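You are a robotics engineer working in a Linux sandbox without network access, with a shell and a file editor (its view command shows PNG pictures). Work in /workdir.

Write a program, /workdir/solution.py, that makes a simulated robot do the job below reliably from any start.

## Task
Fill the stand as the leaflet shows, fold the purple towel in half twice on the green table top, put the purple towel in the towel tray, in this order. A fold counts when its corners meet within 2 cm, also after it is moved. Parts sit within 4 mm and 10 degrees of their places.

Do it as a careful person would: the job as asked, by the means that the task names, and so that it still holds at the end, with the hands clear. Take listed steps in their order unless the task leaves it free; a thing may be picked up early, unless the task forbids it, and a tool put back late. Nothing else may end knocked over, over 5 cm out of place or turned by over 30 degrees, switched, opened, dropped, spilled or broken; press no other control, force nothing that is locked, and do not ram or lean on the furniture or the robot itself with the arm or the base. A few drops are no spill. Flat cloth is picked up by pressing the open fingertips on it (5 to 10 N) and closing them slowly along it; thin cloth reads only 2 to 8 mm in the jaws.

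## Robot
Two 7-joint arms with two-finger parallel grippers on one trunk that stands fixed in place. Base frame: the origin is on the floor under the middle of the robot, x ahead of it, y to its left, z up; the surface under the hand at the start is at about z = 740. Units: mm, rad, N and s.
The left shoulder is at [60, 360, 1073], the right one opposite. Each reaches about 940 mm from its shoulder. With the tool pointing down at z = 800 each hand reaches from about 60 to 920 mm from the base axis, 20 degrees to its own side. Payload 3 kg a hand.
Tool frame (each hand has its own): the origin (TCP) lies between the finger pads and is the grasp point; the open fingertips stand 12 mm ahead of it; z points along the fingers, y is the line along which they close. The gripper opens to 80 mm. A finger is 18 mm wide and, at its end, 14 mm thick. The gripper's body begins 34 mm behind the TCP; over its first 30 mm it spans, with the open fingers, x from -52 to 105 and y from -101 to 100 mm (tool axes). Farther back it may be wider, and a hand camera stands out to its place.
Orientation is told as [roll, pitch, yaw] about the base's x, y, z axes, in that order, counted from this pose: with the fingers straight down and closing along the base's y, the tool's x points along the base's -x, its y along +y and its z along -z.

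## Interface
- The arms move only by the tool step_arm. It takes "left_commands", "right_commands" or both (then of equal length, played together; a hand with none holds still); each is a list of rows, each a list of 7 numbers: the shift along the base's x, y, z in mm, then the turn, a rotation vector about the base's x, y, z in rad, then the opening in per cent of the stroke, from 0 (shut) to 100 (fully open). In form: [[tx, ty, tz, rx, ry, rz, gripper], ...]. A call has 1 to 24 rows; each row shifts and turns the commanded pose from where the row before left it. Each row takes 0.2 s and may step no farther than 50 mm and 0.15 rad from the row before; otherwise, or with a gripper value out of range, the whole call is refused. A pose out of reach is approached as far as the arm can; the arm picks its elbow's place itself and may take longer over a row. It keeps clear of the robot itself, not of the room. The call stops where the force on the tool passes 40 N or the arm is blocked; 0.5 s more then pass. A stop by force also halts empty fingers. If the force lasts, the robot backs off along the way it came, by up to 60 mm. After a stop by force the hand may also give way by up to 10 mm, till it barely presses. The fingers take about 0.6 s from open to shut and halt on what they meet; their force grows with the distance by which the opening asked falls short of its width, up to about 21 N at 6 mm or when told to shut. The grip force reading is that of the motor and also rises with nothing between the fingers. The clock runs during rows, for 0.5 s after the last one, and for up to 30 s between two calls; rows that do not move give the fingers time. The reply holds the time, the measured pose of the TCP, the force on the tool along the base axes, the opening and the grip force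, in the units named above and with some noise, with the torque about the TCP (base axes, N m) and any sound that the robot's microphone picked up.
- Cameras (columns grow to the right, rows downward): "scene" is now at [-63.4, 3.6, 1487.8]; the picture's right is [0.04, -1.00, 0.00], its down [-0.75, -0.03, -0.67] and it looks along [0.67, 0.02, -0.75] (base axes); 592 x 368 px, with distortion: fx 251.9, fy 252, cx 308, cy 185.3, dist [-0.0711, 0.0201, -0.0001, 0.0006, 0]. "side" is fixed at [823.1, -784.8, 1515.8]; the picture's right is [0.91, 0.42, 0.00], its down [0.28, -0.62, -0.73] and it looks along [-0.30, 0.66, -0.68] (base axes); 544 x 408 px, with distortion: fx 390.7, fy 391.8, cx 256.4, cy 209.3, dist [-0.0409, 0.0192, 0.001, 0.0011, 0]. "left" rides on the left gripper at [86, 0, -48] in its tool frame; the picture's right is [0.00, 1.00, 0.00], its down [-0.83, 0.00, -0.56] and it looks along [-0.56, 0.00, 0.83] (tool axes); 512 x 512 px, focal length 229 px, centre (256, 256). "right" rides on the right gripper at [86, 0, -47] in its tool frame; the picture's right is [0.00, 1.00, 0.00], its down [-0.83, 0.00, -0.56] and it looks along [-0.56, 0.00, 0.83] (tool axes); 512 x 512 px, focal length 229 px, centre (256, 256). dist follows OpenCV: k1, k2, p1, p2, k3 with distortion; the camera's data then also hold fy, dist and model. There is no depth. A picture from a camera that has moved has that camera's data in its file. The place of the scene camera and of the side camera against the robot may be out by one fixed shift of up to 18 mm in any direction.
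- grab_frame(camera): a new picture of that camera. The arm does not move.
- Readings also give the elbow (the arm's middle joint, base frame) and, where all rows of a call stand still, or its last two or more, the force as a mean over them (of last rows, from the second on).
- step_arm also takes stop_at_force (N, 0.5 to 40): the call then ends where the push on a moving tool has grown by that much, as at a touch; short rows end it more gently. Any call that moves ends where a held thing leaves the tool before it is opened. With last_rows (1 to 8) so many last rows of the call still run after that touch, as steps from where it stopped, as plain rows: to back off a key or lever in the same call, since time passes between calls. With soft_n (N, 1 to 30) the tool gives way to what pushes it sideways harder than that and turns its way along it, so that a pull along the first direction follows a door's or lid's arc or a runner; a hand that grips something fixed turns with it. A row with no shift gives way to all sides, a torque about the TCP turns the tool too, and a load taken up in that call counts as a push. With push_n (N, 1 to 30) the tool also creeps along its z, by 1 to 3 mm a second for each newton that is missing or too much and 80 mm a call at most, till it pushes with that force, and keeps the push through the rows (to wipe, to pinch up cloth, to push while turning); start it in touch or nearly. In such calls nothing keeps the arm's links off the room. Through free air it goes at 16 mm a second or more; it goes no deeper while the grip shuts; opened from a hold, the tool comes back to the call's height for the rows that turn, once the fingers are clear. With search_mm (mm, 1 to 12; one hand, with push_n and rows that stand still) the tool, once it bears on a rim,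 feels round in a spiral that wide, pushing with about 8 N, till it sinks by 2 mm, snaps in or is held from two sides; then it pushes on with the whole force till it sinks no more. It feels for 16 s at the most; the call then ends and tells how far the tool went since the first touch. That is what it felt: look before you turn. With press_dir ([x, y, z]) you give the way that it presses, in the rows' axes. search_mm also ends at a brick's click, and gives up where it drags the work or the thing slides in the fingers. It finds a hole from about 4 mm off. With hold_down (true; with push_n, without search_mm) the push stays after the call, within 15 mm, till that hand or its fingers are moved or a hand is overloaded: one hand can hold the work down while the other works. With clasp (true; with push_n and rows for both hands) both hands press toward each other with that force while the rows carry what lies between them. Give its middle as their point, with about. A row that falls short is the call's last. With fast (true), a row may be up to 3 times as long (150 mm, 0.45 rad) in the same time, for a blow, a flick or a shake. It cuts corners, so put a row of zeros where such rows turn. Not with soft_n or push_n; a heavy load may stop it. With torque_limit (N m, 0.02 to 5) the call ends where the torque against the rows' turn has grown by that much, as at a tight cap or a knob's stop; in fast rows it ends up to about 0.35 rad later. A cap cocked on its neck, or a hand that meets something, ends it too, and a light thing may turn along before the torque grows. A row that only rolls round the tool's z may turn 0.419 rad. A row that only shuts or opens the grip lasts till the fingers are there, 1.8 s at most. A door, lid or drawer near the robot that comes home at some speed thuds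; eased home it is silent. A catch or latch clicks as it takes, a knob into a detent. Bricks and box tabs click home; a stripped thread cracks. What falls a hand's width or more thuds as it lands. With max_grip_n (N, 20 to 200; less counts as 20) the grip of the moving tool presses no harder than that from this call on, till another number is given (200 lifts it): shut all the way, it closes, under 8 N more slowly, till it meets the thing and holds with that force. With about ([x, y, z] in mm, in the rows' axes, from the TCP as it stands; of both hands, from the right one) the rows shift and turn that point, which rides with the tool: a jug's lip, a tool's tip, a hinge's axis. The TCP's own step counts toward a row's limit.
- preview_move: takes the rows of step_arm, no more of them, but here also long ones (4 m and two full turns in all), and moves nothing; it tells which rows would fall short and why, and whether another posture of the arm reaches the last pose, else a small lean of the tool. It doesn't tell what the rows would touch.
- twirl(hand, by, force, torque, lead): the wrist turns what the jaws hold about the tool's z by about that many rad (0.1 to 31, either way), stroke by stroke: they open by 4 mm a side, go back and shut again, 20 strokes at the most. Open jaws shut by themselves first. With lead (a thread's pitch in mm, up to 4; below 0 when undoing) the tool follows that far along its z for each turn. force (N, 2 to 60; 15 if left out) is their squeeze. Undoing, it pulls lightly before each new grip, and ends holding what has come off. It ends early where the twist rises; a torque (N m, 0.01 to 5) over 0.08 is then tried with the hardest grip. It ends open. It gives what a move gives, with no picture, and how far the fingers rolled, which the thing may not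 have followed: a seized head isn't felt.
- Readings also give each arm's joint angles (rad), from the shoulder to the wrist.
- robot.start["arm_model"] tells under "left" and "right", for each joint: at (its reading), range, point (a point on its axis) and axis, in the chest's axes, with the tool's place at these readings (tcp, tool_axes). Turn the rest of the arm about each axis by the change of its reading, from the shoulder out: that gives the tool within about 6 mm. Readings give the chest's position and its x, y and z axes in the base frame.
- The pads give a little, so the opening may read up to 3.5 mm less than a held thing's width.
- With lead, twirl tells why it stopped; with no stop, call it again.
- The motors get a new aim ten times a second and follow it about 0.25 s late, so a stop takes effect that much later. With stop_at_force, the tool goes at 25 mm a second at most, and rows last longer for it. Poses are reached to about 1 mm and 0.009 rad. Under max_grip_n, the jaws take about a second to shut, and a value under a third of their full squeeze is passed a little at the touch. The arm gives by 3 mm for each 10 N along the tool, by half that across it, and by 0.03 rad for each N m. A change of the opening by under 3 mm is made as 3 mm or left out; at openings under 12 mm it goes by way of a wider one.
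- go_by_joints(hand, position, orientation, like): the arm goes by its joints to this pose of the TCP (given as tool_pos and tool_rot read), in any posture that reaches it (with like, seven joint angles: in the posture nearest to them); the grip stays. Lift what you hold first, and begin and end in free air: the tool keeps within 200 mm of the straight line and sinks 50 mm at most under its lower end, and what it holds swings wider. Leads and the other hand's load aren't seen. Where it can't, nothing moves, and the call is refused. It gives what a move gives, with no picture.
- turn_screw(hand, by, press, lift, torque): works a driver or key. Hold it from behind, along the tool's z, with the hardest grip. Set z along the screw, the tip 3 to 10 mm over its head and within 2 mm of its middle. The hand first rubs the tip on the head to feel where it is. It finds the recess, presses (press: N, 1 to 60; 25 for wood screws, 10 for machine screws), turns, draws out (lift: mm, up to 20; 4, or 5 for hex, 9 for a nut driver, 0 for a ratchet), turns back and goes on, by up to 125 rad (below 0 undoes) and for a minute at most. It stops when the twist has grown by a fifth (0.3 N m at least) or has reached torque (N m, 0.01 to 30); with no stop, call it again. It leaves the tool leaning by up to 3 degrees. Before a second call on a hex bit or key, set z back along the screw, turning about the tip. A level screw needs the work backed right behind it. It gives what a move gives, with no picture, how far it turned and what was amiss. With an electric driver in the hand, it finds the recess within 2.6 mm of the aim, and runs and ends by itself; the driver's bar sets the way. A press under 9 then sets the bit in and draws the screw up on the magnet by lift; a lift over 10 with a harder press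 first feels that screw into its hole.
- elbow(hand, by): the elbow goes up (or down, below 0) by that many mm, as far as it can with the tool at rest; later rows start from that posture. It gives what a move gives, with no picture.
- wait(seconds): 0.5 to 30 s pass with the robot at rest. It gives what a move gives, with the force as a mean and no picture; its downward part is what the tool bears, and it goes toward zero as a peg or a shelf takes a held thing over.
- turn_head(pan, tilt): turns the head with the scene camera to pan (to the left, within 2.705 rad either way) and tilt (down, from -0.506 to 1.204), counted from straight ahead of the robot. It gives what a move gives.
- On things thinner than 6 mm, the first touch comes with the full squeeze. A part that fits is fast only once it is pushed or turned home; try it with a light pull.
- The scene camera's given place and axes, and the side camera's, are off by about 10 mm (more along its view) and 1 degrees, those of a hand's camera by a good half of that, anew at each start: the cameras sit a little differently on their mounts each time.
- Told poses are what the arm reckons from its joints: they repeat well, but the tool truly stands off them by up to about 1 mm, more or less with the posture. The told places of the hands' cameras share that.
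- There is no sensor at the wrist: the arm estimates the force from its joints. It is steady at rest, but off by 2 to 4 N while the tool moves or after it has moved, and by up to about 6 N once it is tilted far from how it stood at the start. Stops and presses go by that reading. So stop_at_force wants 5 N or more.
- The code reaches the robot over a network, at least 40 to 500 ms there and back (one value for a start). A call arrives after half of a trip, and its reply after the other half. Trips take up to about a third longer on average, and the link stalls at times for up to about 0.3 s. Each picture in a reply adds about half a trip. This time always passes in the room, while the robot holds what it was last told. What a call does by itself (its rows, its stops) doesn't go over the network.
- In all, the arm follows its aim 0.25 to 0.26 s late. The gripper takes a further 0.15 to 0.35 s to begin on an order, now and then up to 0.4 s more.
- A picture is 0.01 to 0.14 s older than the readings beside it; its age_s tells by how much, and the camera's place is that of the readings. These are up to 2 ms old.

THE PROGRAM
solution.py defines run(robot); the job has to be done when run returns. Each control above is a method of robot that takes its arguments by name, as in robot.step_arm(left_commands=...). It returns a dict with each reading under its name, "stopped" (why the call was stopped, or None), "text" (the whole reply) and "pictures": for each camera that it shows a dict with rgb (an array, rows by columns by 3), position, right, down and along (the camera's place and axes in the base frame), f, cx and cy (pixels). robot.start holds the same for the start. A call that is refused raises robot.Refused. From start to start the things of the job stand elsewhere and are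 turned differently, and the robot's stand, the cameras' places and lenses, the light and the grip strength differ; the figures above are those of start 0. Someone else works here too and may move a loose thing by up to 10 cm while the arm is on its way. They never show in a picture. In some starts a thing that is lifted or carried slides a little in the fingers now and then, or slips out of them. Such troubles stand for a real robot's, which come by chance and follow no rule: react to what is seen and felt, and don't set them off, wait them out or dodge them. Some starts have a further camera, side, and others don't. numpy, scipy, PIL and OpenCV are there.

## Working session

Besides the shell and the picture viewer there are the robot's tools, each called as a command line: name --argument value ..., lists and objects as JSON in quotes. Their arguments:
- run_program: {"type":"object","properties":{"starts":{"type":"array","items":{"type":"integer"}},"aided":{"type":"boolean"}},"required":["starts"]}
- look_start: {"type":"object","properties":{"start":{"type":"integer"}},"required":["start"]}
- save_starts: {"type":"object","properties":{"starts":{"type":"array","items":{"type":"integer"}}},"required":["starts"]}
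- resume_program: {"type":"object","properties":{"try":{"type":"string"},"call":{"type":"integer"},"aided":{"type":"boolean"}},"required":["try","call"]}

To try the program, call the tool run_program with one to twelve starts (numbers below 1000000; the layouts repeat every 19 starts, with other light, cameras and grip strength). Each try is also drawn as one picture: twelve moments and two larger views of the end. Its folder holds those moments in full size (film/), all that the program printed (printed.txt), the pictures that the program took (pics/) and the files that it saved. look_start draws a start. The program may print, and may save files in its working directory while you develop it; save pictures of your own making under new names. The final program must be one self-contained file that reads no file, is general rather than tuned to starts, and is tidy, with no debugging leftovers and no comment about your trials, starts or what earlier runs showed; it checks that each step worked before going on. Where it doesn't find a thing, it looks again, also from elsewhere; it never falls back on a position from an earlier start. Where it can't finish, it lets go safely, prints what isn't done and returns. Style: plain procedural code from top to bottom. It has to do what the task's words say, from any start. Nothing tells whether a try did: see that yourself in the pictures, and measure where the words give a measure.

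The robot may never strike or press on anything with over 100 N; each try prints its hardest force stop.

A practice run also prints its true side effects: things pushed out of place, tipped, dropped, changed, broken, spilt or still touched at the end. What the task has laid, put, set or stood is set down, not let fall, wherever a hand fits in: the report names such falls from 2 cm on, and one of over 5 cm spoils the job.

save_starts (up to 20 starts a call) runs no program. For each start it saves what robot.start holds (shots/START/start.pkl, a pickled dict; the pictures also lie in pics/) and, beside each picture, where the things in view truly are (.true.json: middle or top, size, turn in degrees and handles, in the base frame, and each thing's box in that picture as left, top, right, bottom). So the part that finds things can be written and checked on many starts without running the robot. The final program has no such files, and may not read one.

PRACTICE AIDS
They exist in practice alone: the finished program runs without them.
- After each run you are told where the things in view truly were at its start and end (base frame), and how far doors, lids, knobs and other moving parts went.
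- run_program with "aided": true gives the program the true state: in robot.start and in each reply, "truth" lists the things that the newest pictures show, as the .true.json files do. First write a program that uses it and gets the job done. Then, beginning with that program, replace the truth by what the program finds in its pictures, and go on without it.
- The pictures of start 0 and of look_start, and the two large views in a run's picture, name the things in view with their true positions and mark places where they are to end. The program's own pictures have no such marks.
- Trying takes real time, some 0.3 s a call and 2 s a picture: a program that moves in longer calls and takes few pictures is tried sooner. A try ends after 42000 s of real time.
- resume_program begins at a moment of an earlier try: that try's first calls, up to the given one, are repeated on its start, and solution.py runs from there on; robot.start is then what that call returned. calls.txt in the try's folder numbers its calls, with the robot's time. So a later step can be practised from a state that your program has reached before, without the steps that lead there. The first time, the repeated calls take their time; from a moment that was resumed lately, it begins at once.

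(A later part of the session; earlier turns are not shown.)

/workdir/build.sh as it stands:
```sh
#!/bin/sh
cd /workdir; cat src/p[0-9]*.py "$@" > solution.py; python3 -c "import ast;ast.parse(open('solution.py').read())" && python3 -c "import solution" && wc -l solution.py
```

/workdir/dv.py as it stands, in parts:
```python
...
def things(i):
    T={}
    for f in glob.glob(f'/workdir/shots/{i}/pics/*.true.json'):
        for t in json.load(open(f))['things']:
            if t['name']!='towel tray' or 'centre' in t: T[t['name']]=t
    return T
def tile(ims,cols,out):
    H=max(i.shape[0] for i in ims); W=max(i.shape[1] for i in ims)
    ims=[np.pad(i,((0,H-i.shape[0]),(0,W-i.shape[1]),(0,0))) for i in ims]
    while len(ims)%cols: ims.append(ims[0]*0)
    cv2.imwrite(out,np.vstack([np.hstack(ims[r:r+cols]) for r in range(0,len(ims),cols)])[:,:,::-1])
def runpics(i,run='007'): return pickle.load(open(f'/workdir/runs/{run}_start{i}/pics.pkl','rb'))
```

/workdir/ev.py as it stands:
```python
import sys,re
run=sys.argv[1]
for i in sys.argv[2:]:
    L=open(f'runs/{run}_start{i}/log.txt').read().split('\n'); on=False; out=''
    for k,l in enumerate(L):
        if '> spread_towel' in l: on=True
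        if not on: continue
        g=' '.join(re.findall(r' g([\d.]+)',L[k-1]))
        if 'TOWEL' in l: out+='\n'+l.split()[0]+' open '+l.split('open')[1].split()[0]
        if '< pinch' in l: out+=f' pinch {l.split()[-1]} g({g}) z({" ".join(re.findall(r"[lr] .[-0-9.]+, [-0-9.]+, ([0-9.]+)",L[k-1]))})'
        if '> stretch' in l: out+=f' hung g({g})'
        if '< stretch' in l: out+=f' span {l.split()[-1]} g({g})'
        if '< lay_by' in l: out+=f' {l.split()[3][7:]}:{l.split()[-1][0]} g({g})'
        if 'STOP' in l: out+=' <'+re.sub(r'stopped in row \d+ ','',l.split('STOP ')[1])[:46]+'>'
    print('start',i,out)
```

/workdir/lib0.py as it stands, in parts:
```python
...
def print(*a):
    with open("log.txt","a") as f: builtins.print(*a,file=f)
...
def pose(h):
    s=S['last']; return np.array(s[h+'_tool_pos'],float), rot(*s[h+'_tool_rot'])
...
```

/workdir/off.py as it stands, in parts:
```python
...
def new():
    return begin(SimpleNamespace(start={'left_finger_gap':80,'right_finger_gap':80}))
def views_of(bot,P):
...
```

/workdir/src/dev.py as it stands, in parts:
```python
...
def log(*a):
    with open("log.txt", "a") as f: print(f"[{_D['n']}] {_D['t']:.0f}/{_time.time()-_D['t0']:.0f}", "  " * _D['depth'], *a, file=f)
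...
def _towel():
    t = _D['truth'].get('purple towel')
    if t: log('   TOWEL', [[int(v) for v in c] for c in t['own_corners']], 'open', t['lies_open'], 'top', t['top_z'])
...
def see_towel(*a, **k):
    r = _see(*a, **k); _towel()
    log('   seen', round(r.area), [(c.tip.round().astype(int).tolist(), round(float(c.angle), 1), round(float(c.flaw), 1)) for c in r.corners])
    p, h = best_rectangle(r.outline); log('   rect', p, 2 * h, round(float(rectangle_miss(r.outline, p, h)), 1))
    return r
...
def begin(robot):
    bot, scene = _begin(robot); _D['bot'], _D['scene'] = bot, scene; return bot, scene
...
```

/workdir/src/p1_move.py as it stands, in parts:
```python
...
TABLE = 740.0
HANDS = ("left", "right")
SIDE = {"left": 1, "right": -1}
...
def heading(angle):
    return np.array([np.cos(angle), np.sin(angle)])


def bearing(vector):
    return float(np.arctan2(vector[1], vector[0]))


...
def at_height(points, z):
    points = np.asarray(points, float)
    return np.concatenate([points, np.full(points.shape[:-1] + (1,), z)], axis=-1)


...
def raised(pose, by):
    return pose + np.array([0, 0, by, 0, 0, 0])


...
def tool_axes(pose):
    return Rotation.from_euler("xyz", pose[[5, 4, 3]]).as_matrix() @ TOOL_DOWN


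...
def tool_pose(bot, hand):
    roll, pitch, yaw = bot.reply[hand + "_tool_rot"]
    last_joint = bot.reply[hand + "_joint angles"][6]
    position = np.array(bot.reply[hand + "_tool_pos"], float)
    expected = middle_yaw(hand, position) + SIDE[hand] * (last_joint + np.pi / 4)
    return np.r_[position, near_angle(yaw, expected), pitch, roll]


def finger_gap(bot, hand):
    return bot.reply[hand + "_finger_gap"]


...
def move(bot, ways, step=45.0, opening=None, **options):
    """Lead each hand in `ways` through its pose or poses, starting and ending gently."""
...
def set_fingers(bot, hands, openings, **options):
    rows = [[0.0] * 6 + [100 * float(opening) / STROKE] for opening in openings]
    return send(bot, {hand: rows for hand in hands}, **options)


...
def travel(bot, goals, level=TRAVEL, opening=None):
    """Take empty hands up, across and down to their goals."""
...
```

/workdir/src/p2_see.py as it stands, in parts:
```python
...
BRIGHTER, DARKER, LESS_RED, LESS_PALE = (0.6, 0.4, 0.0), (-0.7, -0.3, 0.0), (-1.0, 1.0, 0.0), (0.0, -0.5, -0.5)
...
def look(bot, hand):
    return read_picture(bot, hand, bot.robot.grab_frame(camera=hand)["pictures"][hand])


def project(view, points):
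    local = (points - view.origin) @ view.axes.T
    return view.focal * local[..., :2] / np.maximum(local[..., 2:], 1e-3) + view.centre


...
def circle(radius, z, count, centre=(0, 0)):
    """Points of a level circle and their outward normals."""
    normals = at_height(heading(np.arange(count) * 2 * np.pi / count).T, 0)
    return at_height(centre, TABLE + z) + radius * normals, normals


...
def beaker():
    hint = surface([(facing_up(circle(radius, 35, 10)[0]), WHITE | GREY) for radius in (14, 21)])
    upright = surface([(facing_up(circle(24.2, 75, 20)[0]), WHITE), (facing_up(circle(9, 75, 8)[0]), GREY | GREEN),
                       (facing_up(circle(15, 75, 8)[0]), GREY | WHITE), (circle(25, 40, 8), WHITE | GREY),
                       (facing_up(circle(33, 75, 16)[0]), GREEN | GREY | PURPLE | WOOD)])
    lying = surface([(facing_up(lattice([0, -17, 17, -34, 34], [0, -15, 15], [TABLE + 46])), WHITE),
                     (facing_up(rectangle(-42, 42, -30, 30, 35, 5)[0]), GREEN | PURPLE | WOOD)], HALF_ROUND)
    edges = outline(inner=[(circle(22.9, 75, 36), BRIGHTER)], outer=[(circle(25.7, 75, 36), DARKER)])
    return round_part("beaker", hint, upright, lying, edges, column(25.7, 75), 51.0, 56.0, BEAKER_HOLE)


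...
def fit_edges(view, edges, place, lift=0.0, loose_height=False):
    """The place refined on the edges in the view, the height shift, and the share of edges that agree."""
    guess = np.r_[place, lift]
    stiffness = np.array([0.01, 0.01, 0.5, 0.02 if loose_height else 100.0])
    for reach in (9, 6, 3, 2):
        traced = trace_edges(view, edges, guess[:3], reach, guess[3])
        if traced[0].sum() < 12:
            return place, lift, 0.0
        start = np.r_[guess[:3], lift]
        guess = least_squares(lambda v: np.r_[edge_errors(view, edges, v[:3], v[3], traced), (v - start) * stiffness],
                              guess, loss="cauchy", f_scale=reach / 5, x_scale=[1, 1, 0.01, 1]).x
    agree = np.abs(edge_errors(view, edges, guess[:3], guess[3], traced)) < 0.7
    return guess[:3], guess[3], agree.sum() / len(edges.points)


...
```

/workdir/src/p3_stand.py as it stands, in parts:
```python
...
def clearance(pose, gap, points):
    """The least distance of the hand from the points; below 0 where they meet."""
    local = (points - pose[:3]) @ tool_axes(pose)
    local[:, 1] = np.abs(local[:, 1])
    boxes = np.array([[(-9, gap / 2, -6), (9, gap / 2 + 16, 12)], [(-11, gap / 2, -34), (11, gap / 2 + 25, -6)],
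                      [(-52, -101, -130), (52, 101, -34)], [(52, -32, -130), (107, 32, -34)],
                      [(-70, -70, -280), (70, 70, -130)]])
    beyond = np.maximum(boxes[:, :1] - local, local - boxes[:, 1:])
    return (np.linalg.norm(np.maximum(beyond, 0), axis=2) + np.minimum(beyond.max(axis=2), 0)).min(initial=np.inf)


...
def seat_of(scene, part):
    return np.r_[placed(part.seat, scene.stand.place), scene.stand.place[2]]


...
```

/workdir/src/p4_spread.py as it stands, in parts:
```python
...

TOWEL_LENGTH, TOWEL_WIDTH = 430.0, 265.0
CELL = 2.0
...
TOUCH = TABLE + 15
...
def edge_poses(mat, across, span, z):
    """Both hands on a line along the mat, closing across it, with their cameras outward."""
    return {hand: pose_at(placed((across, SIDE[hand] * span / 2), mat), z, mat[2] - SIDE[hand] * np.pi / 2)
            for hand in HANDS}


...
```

View /workdir/v/a.png

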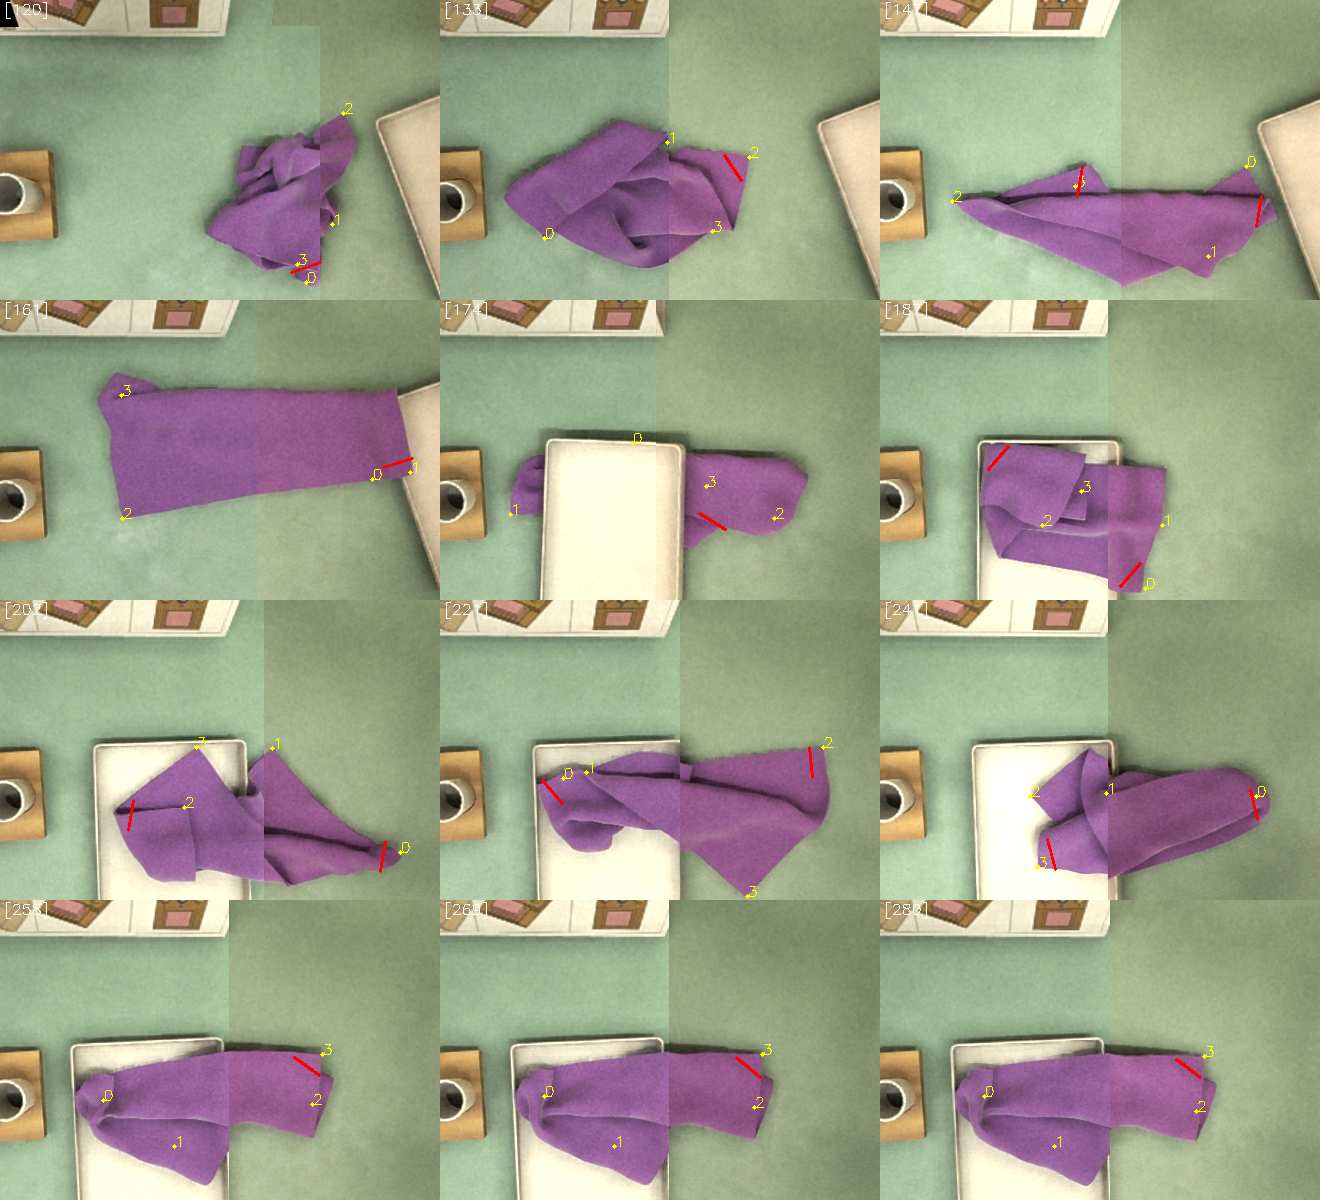

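```bash
cd /workdir && cat > t5.py <<'E'
from off import *
P=runpics(30,'009'); bot,scene=new(); ims=[]
for p in P[-5:]:
    v=views_of(bot,[p])[0]; pose=tool_pose(bot,'left'); A=tool_axes(pose)
    d=(pose[:3]-v.origin)@A; print(pose, 'cam in tool',-d)
    ax=1 if abs(d[0])>abs(d[1]) else 0
    u,w=np.meshgrid(np.arange(-140,140,.7),np.arange(-200,30,.7)); L=np.zeros(u.shape+(3,)); L[...,ax]=u; L[...,2]=w
    px=project(v,L@A.T+pose[:3]).astype(np.float32); im=cv2.remap(p['pic']['rgb'],px,None,cv2.INTER_CUBIC)
    im=np.clip(im*1.3,0,255).astype(np.uint8)
    for k in range(-120,140,40): cv2.line(im,(int((k+140)/.7),0),(int((k+140)/.7),8),(255,0,0)); cv2.putText(im,str(k),(int((k+140)/.7)-10,20),0,.35,(255,0,0))
    for k in range(-160,30,40): cv2.line(im,(0,int((k+200)/.7)),(8,int((k+200)/.7)),(255,0,0)); cv2.putText(im,str(k),(10,int((k+200)/.7)+4),0,.35,(255,0,0))
    ims.append(im)
tile(ims,3,'v/a.png')
E
python3 t5.py
```

```text
[520.5  69.5 980.5  -0.    0.    0. ] cam in tool [  -4.5 -328.8  -80.1]
[520.5  69.4 980.4  -1.6   0.   -0. ] cam in tool [-328.9    2.4  -79.2]
[519.9  70.2 980.3  -3.1  -0.    0. ] cam in tool [  1.8 330.  -78.4]
[519.9  70.1 980.    1.6   0.    0. ] cam in tool [330.3  -3.7 -77.9]
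[519.8  70.  979.9   1.6  -0.    0. ] cam in tool [329.3  -3.1 -81.3]
```

View /workdir/v/a.png

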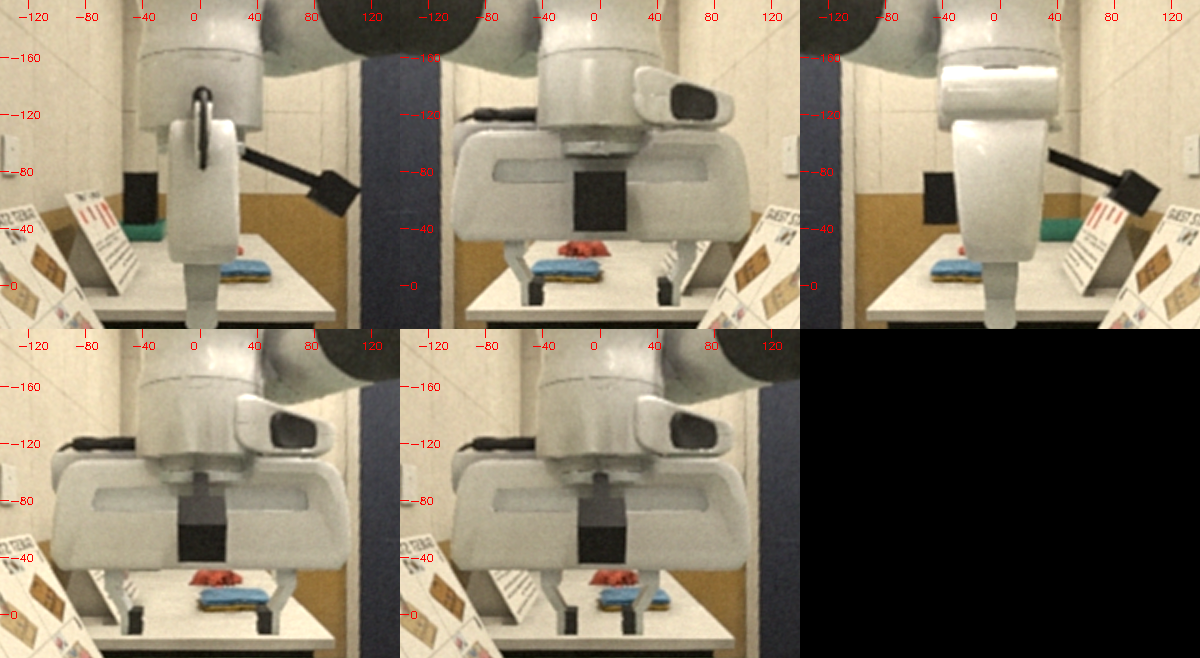

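```bash
cd /workdir && python3 - <<'E'
s=open('src/p3_stand.py').read()
s=s.replace("""                      [(-52, -101, -130), (52, 101, -34)], [(52, -32, -130), (107, 32, -34)],
                      [(-70, -70, -280), (70, 70, -130)]])""","""                      [(-26, -103, -110), (26, 103, -34)], [(-54, -19, -100), (110, 19, -42)],
                      [(-46, -98, -156), (46, 98, -100)], [(-70, -70, -280), (70, 70, -150)]])""")
open('src/p3_stand.py','w').write(s)
s=open('src/p2_see.py').read()
s=s.replace("outer=[(circle(25.7, 75, 36), DARKER)]","outer=[(circle(25.3, 75, 36), DARKER)]")
s=s.replace("traced)) < 0.7","traced)) < 0.85")
open('src/p2_see.py','w').write(s)
s=open('src/p4_spread.py').read()
s=s.replace("TOWEL_LENGTH, TOWEL_WIDTH = 430.0, 265.0","TOWEL_LENGTH, TOWEL_WIDTH = 455.0, 275.0")
open('src/p4_spread.py','w').write(s)
E
cat > mkstate.py <<'E'
import sys,re,pickle,numpy as np
from dv import things
out='\n_STATE = {\n'
for a in sys.argv[1:]:
    run,i=a.split('_start'); P=pickle.load(open(f'runs/{a}/pics.pkl','rb')); T=things(int(i)%19); m={}
    for p in P:
        m[p['hand']]=[round(float(v),2) for v in p['mount']]
        for t in p.get('truth') or []:
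            if t['name']=='guest stand' or (t['name']=='guest stand leaflet' and t['name'] not in T): T[t['name']]=t
    pl=lambda t:[*t['centre'][:2],float(np.radians(t['yaw']))]
    lf=pl(T['guest stand leaflet']); lf[2]+=np.pi/2; lf[0]-=96*np.cos(lf[2]); lf[1]-=96*np.sin(lf[2])
    out+=f"    {i}: dict(mount={m}, stand={pl(T['guest stand'])}, tray={pl(T['towel tray'])}, leaflet={[float(v) for v in lf]}, top={T['green table top']['top'][:2]}),\n"
out+='''}
def restore(robot):
    bot, scene = begin(robot); S = _STATE[_START]
    bot.mount_error = {h: np.array(v) for h, v in S['mount'].items()}
    bot.opening = {h: (0.0 if finger_gap(bot, h) < 25 else finger_gap(bot, h)) for h in HANDS}
    scene.stand.place, scene.tray.place, scene.leaflet.place = (np.array(S[k], float) for k in ('stand', 'tray', 'leaflet'))
    c = np.array(S['top']); scene.table = np.array([c - [360, 690], c + [360, 690]])
    for p in scene.parts: p.place, p.seated = seat_of(scene, p), True
    return bot, scene
'''
open('src/state.py','w').write(out)
E
python3 mkstate.py 009_start2 009_start0 009_start10; head -4 src/state.py; sed -n 140,150p runs/009_start2/calls.txt | cut -c1-200
cat > src/exp.py <<'E'

def _both(bot):
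    for h in HANDS: look(bot, h)
    _towel()

def _close(bot, hands, gap, push=7, step=3.6):
    set_fingers(bot, hands, [gap] * 3, push_n=push)
    set_fingers(bot, hands, [*np.arange(gap - step, 11, -step), 0], push_n=push)
    set_fingers(bot, hands, [0])
    log('grip', [bot.reply[h + '_grasp_force'] for h in hands])

def dev_run(robot):
    bot, scene = restore(robot)
    V = _TRY - 10
    c = {"right": np.array([407., -232]), "left": np.array([434., 224])}
    yaw = bearing(c["left"] - c["right"]) - np.pi / 2
    mat = np.r_[(c["left"] + c["right"]) / 2 + 137 * heading(yaw), yaw]
    gap, a, b, turn = {0: (36, 18, 27, 0), 1: (36, 18, 27, 0), 2: (36, 27, 18, np.pi / 2), 3: (30, 24, 24, -np.pi / 4)}[V % 4]
    def P(across, z, pitch=0.0, roll=0.0):
        ps = edge_poses(mat, across, 457 - 2 * a, z)
        return {h: ps[h] + [0, 0, 0, SIDE[h] * turn, pitch, SIDE[h] * roll] for h in HANDS}
    def go(*way, **k):
        return move(bot, {h: [P(*w)[h] for w in way] for h in HANDS}, **k)
    travel(bot, P(-137 + b, TABLE + 60), opening=gap)
    go((-137 + b, TOUCH + 4), step=20)
    _close(bot, HANDS, gap); _both(bot)
    r = 137 - b
    if V % 4 in (1, 2):
        go(*[(-r * np.cos(t), TOUCH + 8 + 0.75 * r * np.sin(t)) for t in np.linspace(0, np.pi, 9)[1:5]], step=20); _both(bot)
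        go(*[(-r * np.cos(t), TOUCH + 12 + 0.75 * r * np.sin(t)) for t in np.linspace(0, np.pi, 9)[5:]], step=20); _both(bot)
    else:
        go((-r + 10, TOUCH + 80), (-20, TABLE + 290), step=35); _both(bot)
        go((30, TABLE + 245), (95, TABLE + 130), step=25); _both(bot)
        go((70, TABLE + 110), (10, TABLE + 65), (-45, TOUCH + 12), step=20); _both(bot)
    set_fingers(bot, HANDS, [gap / 2, gap + 10]); _both(bot)
    move(bot, {h: raised(tool_pose(bot, h), 40) for h in HANDS}, step=15); _both(bot)
    scene.towel = at_height(mat[None, :2], TABLE)
    see_towel(bot, scene)
E
./build.sh src/dev.py src/state.py src/exp.py
```

```text
_STATE = {
    2: dict(mount={'left': [5.88, -2.26, -5.59, -0.13, -8.3, 11.51], 'right': [3.0, -0.63, 14.47, 1.37, 2.83, -0.39]}, stand=[628.0, 390.0, 0.5934119456780721], tray=[603.0, -534.0, -2.0420352248333655], leaflet=[816.7155694424331, 223.69945696689416, -0.12217304763960302], top=[715.0, -100.0]),
    0: dict(mount={'left': [-5.85, -4.64, -2.16, -2.21, 17.34, -2.26], 'right': [0.26, 0.52, -1.62, -1.27, -3.87, 14.01]}, stand=[617.0, 362.0, -0.6457718232379019], tray=[656.0, -424.0, -1.3439035240356338], leaflet=[788.1819193028667, 125.98229135613784, 0.15707963267948966], top=[715.0, -100.0]),
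140 263.0 s step_arm
141 264.2 s step_arm
142 265.9 s step_arm
143 269.9 s step_arm
144 270.0 s grab_frame
145 270.3 s grab_frame
146 274.6 s step_arm
147 276.3 s step_arm
148 277.6 s step_arm
149 281.6 s step_arm
150 286.0 s step_arm
1389 solution.py
```

```bash
cd /workdir && sed -i 's/3: (30, 24, 24, -np.pi \/ 4)/3: (30, 25, 25, np.pi \/ 4)/' src/exp.py && ./build.sh src/dev.py src/state.py src/exp.py
```

```text
1389 solution.py
```

resume_program --try "009_start2" --call 145 --aided true

```text
start 2: the program ran to its end; ended at 302 s after 25 calls; force stops 0; side effects: none; picture: runs/010_start2/film.png
truly, at the start (base frame, mm): guest stand middle [627.0, 390.0, 751.0], turned 35.0 degrees; guest beaker middle [691.0, 15.0, 778.0], turned -153.0 degrees; small shampoo bottle middle [539.0, 35.0, 778.0], turned -157.0 degrees; small bath foam bottle middle [491.0, 101.0, 778.0], turned -105.0 degrees; small lotion bottle middle [565.0, 182.0, 778.0], turned -109.0 degrees; guest soap middle [444.0, 198.0, 751.0], turned 31.0 degrees; purple towel middle [632.0, -106.0, 763.0], its own corners [[521.0, -160.0, 743.0], [632.0, -199.0, 767.0], [789.0, -146.0, 743.0], [570.0, -166.0, 793.0]], 26% lying open; green table top top [715.0, -100.0, 740.0], turned -90.0 degrees; towel tray top [603.0, -534.0, 744.0], turned -117.0 degrees; towel tray middle [603.0, -534.0, 752.0], turned -117.0 degrees
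truly, at the end (base frame, mm): guest stand middle [628.0, 390.0, 751.0], turned 34.0 degrees; guest beaker middle [593.0, 443.0, 784.0], turned -118.0 degrees; small shampoo bottle middle [597.0, 360.0, 784.0], turned -167.0 degrees; small bath foam bottle middle [633.0, 384.0, 784.0], turned -114.0 degrees; small lotion bottle middle [668.0, 408.0, 784.0], turned -36.0 degrees; guest soap middle [667.0, 336.0, 757.0], turned 34.0 degrees; purple towel middle [585.0, -10.0, 745.0], its own corners [[475.0, -234.0, 744.0], [571.0, -237.0, 743.0], [583.0, 214.0, 743.0], [487.0, 212.0, 743.0]], 65% lying open; green table top top [715.0, -100.0, 740.0], turned -90.0 degrees; towel tray top [603.0, -534.0, 744.0], turned -117.0 degrees; guest stand leaflet middle [912.0, 212.0, 873.0], turned -97.0 degrees
```

```bash
cd /workdir; cat > seq.py <<'E'
# seq.py run start hand idx... : crops round the fingertips
from off import *
args=sys.argv[1:]; ims=[]
for a in args:
    run,i,sel=a.split(':'); P=runpics(int(i),run)
    for k in sel.split(','):
        im=P[int(k)]['pic']['rgb'][150:440,106:406]; im=np.clip(im*1.35,0,255).astype(np.uint8).copy()
        cv2.putText(im,f"{run}:{k} {P[int(k)]['hand'][0]}",(4,14),0,.5,(255,255,255)); ims.append(im)
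tile(ims,min(len(ims),6) if len(ims)!=8 else 4,'v/a.png')
E
grep -v " pic " runs/010_start2/log.txt | sed -e 's/  */ /g' -e "s/'//g" | cut -c1-200; python3 seq.py 010:2:0,2,4,6,8,10,1,3,5,7,9,11
```

```text
[1] 274/994 . 17 l [460.4, 206.1, 799.8] [-1.63 0. 0. ] F[2.0, -0.3, 0.2] g36.2 r [435.0, -215.4, 800.3] [ 1.51 0. -0. ] F[-0.1, -0.2, 2.7] g36.0 
[2] 276/998 . 3 l [459.1, 204.4, 758.4] [-1.63 -0.01 0. ] F[0.6, 0.4, 0.6] g36.2 r [435.4, -215.3, 758.6] [ 1.51 0. -0. ] F[2.3, 1.7, 4.0] g36.0 
[3] 277/1008 . 3 {push_n: 7} l [459.1, 204.1, 755.4] [-1.63 -0.01 0. ] F[-0.8, 0.9, 6.5] g36.0 r [435.1, -215.4, 757.3] [ 1.51 0. -0. ] F[1.2, 0.4, 4.9] g36.0 
[4] 281/1034 . 7 {push_n: 7} l [460.0, 203.5, 755.9] [-1.63 -0.01 -0. ] F[-0.3, 0.0, 7.0] g11.6 r [435.3, -215.1, 756.9] [ 1.51 -0. 0. ] F[0.0, -0.1, 7.1] g4.1 
[5] 282/1041 . 1 l [460.0, 203.5, 755.9] [-1.63 -0.01 -0. ] F[-0.2, 0.1, 6.8] g11.6 r [435.3, -215.1, 756.9] [ 1.51 -0. 0. ] F[0.2, -0.1, 7.1] g4.1 
[5] 282/1041 grip [15.7, 23.6]
[7] 282/1047 TOWEL [[432, -229, 741], [666, -242, 747], [685, 214, 743], [448, 222, 742]] open 0.95 top 757.0
[8] 285/1070 . 11 l [549.2, 200.1, 1027.5] [-1.63 0. 0. ] F[-0.6, -1.3, -0.6] g3.8 r [524.4, -221.6, 1027.4] [ 1.51 -0. 0. ] F[1.7, 2.0, 1.5] g4.1 
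[10] 285/1076 TOWEL [[522, -236, 1010], [521, -234, 788], [548, 217, 787], [534, 215, 1004]] open 0.15 top 1027.0
[11] 288/1096 . 10 l [664.4, 192.1, 869.6] [-1.63 0. 0. ] F[0.7, -1.7, 0.2] g3.8 r [639.6, -227.4, 869.5] [ 1.51 -0. 0. ] F[0.4, 0.6, 2.1] g4.1 
[13] 288/1101 TOWEL [[637, -242, 852], [582, -240, 743], [591, 215, 747], [650, 208, 846]] open 0.39 top 870.0
[14] 292/1126 . 11 l [525.1, 200.2, 767.2] [-1.64 -0. 0. ] F[1.4, -1.2, 1.5] g3.8 r [499.7, -220.2, 767.2] [1.51 0.01 0. ] F[-0.2, 0.6, 0.6] g4.1 
[16] 292/1131 TOWEL [[497, -235, 750], [570, -237, 743], [583, 215, 745], [510, 217, 747]] open 0.63 top 767.0
[17] 294/1140 . 2 l [524.3, 200.3, 767.4] [-1.64 -0. 0. ] F[0.6, -1.1, -0.2] g45.8 r [499.8, -220.1, 767.4] [ 1.51 0.01 -0. ] F[-1.1, -0.4, 1.2] g46.1 
[19] 294/1143 TOWEL [[475, -234, 744], [571, -237, 743], [583, 214, 743], [487, 212, 743]] open 0.65 top 759.0
[20] 296/1145 . 5 l [524.3, 201.0, 807.9] [-1.64 -0. 0. ] F[0.5, -0.1, 0.9] g45.8 r [500.3, -219.9, 807.6] [ 1.51 0.01 -0. ] F[-1.1, -0.6, 0.5] g46.1 
[22] 296/1148 TOWEL [[475, -234, 744], [571, -237, 743], [583, 214, 743], [487, 212, 743]] open 0.65 top 759.0
[23] 302/1154 . 17 l [613.0, 157.7, 1130.0] [-0. 0.3 -0. ] F[-0.5, -1.1, -0.9] g79.8 r [611.1, -181.5, 1130.5] [0. 0.3 0. ] F[0.3, 0.8, 0.2] g80.0 
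[25] 302/1157 TOWEL [[475, -234, 744], [571, -237, 743], [583, 214, 743], [487, 212, 743]] open 0.65 top 759.0
[25] 302/1157 seen 79656 [([477, -232], 1.6, 0.4), ([655, -239], 1.7, 0.4), ([665, 216], 1.6, 0.3), ([491, 210], 1.8, 0.3)]
[25] 302/1157 rect [574.76 -9.16 -0.02] [174.96 451.83] 8.0
[25] 302/1157 mount {left: array([ 5.88, -2.26, -5.59, -0.13, -8.3 , 11.51]), right: array([ 3. , -0.63, 14.47, 1.37, 2.83, -0.39])}
```

View /workdir/v/a.png

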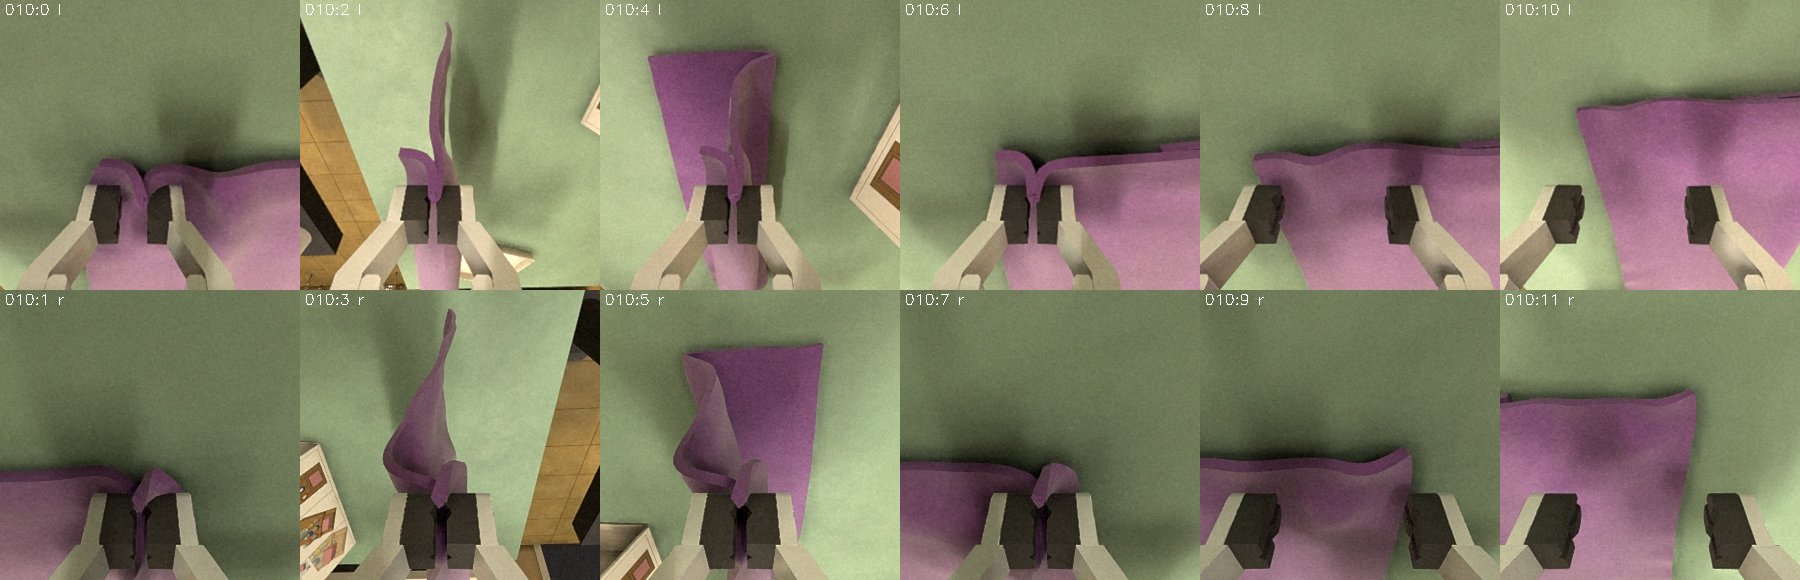

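```bash
cd /workdir && sed -i 's/    set_fingers(bot, hands, \[gap\] \* 3, push_n=push)/    set_fingers(bot, hands, [gap] * 3, push_n=push, max_grip_n=200)/' src/exp.py && ./build.sh src/dev.py src/state.py src/exp.py
```

```text
1389 solution.py
```

resume_program --try "009_start2" --call 145 --aided true

```text
start 2: the program ran to its end; ended at 299 s after 22 calls; force stops 0; side effects: none; picture: runs/011_start2/film.png
truly, at the start (base frame, mm): guest stand middle [627.0, 390.0, 751.0], turned 35.0 degrees; guest beaker middle [691.0, 15.0, 778.0], turned -153.0 degrees; small shampoo bottle middle [539.0, 35.0, 778.0], turned -157.0 degrees; small bath foam bottle middle [491.0, 101.0, 778.0], turned -105.0 degrees; small lotion bottle middle [565.0, 182.0, 778.0], turned -109.0 degrees; guest soap middle [444.0, 198.0, 751.0], turned 31.0 degrees; purple towel middle [632.0, -106.0, 763.0], its own corners [[521.0, -160.0, 743.0], [632.0, -199.0, 767.0], [789.0, -146.0, 743.0], [570.0, -166.0, 793.0]], 26% lying open; green table top top [715.0, -100.0, 740.0], turned -90.0 degrees; towel tray top [603.0, -534.0, 744.0], turned -117.0 degrees; towel tray middle [603.0, -534.0, 752.0], turned -117.0 degrees
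truly, at the end (base frame, mm): guest stand middle [628.0, 390.0, 751.0], turned 34.0 degrees; guest beaker middle [593.0, 443.0, 784.0], turned -118.0 degrees; small shampoo bottle middle [597.0, 360.0, 784.0], turned -167.0 degrees; small bath foam bottle middle [633.0, 384.0, 784.0], turned -114.0 degrees; small lotion bottle middle [668.0, 408.0, 784.0], turned -36.0 degrees; guest soap middle [667.0, 336.0, 757.0], turned 34.0 degrees; purple towel middle [627.0, -13.0, 748.0], its own corners [[618.0, -238.0, 769.0], [655.0, -244.0, 743.0], [681.0, 211.0, 743.0], [659.0, 205.0, 764.0]], 44% lying open; green table top top [715.0, -100.0, 740.0], turned -90.0 degrees; towel tray top [603.0, -534.0, 744.0], turned -117.0 degrees; guest stand leaflet middle [912.0, 212.0, 873.0], turned -97.0 degrees
```

resume_program --try "009_start2" --call 145 --aided true

```text
start 2: the program ran to its end; ended at 299 s after 22 calls; force stops 0; side effects: none; picture: runs/012_start2/film.png
truly, at the start (base frame, mm): guest stand middle [627.0, 390.0, 751.0], turned 35.0 degrees; guest beaker middle [691.0, 15.0, 778.0], turned -153.0 degrees; small shampoo bottle middle [539.0, 35.0, 778.0], turned -157.0 degrees; small bath foam bottle middle [491.0, 101.0, 778.0], turned -105.0 degrees; small lotion bottle middle [565.0, 182.0, 778.0], turned -109.0 degrees; guest soap middle [444.0, 198.0, 751.0], turned 31.0 degrees; purple towel middle [632.0, -106.0, 763.0], its own corners [[521.0, -160.0, 743.0], [632.0, -199.0, 767.0], [789.0, -146.0, 743.0], [570.0, -166.0, 793.0]], 26% lying open; green table top top [715.0, -100.0, 740.0], turned -90.0 degrees; towel tray top [603.0, -534.0, 744.0], turned -117.0 degrees; towel tray middle [603.0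, -534.0, 752.0], turned -117.0 degrees
truly, at the end (base frame, mm): guest stand middle [628.0, 390.0, 751.0], turned 34.0 degrees; guest beaker middle [593.0, 443.0, 784.0], turned -118.0 degrees; small shampoo bottle middle [597.0, 360.0, 784.0], turned -167.0 degrees; small bath foam bottle middle [633.0, 384.0, 784.0], turned -114.0 degrees; small lotion bottle middle [668.0, 408.0, 784.0], turned -36.0 degrees; guest soap middle [667.0, 336.0, 757.0], turned 34.0 degrees; purple towel middle [596.0, 5.0, 746.0], its own corners [[511.0, -210.0, 752.0], [657.0, -237.0, 747.0], [733.0, 206.0, 743.0], [700.0, 195.0, 760.0]], 65% lying open; green table top top [715.0, -100.0, 740.0], turned -90.0 degrees; towel tray top [603.0, -534.0, 744.0], turned -117.0 degrees; guest stand leaflet middle [912.0, 212.0, 873.0], turned -97.0 degrees
```

```bash
cd /workdir; ls -ld --time-style=full-iso runs/01*; for r in 011 012; do grep "TOWEL\|grip\|STOP" runs/${r}_start2/log.txt | sed -e 's/  */ /g' -e "s/'//g" | cut -c1-200; done; python3 seq.py 011:2:0,2,4,6,8,5 012:2:0,2,4,6,8,5
```

```text
drwxr-xr-x 4 agent agent 4096 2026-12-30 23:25:45.675785493 +0000 runs/010_start2
drwxr-xr-x 4 agent agent 4096 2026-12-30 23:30:04.255773880 +0000 runs/011_start2
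drwxr-xr-x 4 agent agent 4096 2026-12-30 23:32:58.843766040 +0000 runs/012_start2
[3] 277/19 . 3 {push_n: 7, max_grip_n: 200} l [459.6, 204.0, 755.6] [-1.63 0. 0. ] F[-1.2, 1.2, 5.6] g36.0 r [435.4, -216.0, 757.5] [ 1.51 -0. 0. ] F[-0.3, 2.6, 4.0] g36.0 
[5] 281/45 grip [22.1, 23.6]
[7] 281/50 TOWEL [[432, -231, 741], [669, -242, 747], [682, 214, 743], [447, 223, 742]] open 0.96 top 757.0
[10] 284/69 TOWEL [[542, -238, 826], [669, -242, 747], [683, 213, 743], [553, 215, 821]] open 0.55 top 844.0
[13] 288/96 TOWEL [[651, -244, 750], [669, -243, 743], [684, 211, 742], [664, 208, 756]] open 0.43 top 769.0
[16] 292/135 TOWEL [[627, -244, 749], [655, -243, 743], [681, 211, 743], [656, 205, 757]] open 0.44 top 767.0
[19] 294/161 TOWEL [[618, -238, 769], [655, -244, 743], [681, 211, 743], [659, 205, 764]] open 0.44 top 774.0
[22] 299/171 TOWEL [[618, -238, 769], [655, -244, 743], [681, 211, 743], [659, 205, 764]] open 0.44 top 774.0
[3] 276/14 . 3 {push_n: 7, max_grip_n: 200} l [450.6, 195.2, 755.7] [-0.06 -0. 0. ] F[0.3, 0.2, 5.8] g36.2 r [426.8, -205.6, 757.5] [-0.06 0. 0. ] F[0.7, 0.3, 5.2] g36.0 
[5] 284/59 grip [3.3, 19.9]
[7] 284/63 TOWEL [[409, -207, 741], [680, -239, 748], [686, 182, 743], [434, 210, 742]] open 0.96 top 757.0
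[8] 286/71 . 11 l [471.3, 195.8, 809.4] [-0.06 0. 0. ] F[-0.1, -1.1, 0.7] g2.3 r [447.9, -208.2, 809.9] [-0.06 0.01 -0. ] F[-0.9, -1.2, -0.1] g0.0 STOP stopped in row 5 (right hand): the held thing le
[10] 286/75 TOWEL [[401, -218, 743], [676, -239, 747], [686, 183, 743], [456, 213, 790]] open 0.95 top 808.0
[13] 290/97 TOWEL [[511, -210, 752], [657, -237, 747], [721, 184, 743], [671, 200, 752]] open 0.64 top 767.0
[16] 293/108 TOWEL [[511, -210, 752], [657, -237, 747], [733, 206, 743], [695, 198, 764]] open 0.65 top 765.0
[19] 295/117 TOWEL [[511, -210, 752], [657, -237, 747], [733, 206, 743], [700, 195, 760]] open 0.65 top 760.0
[22] 298/123 TOWEL [[511, -210, 752], [657, -237, 747], [733, 206, 743], [700, 195, 760]] open 0.65 top 760.0
```

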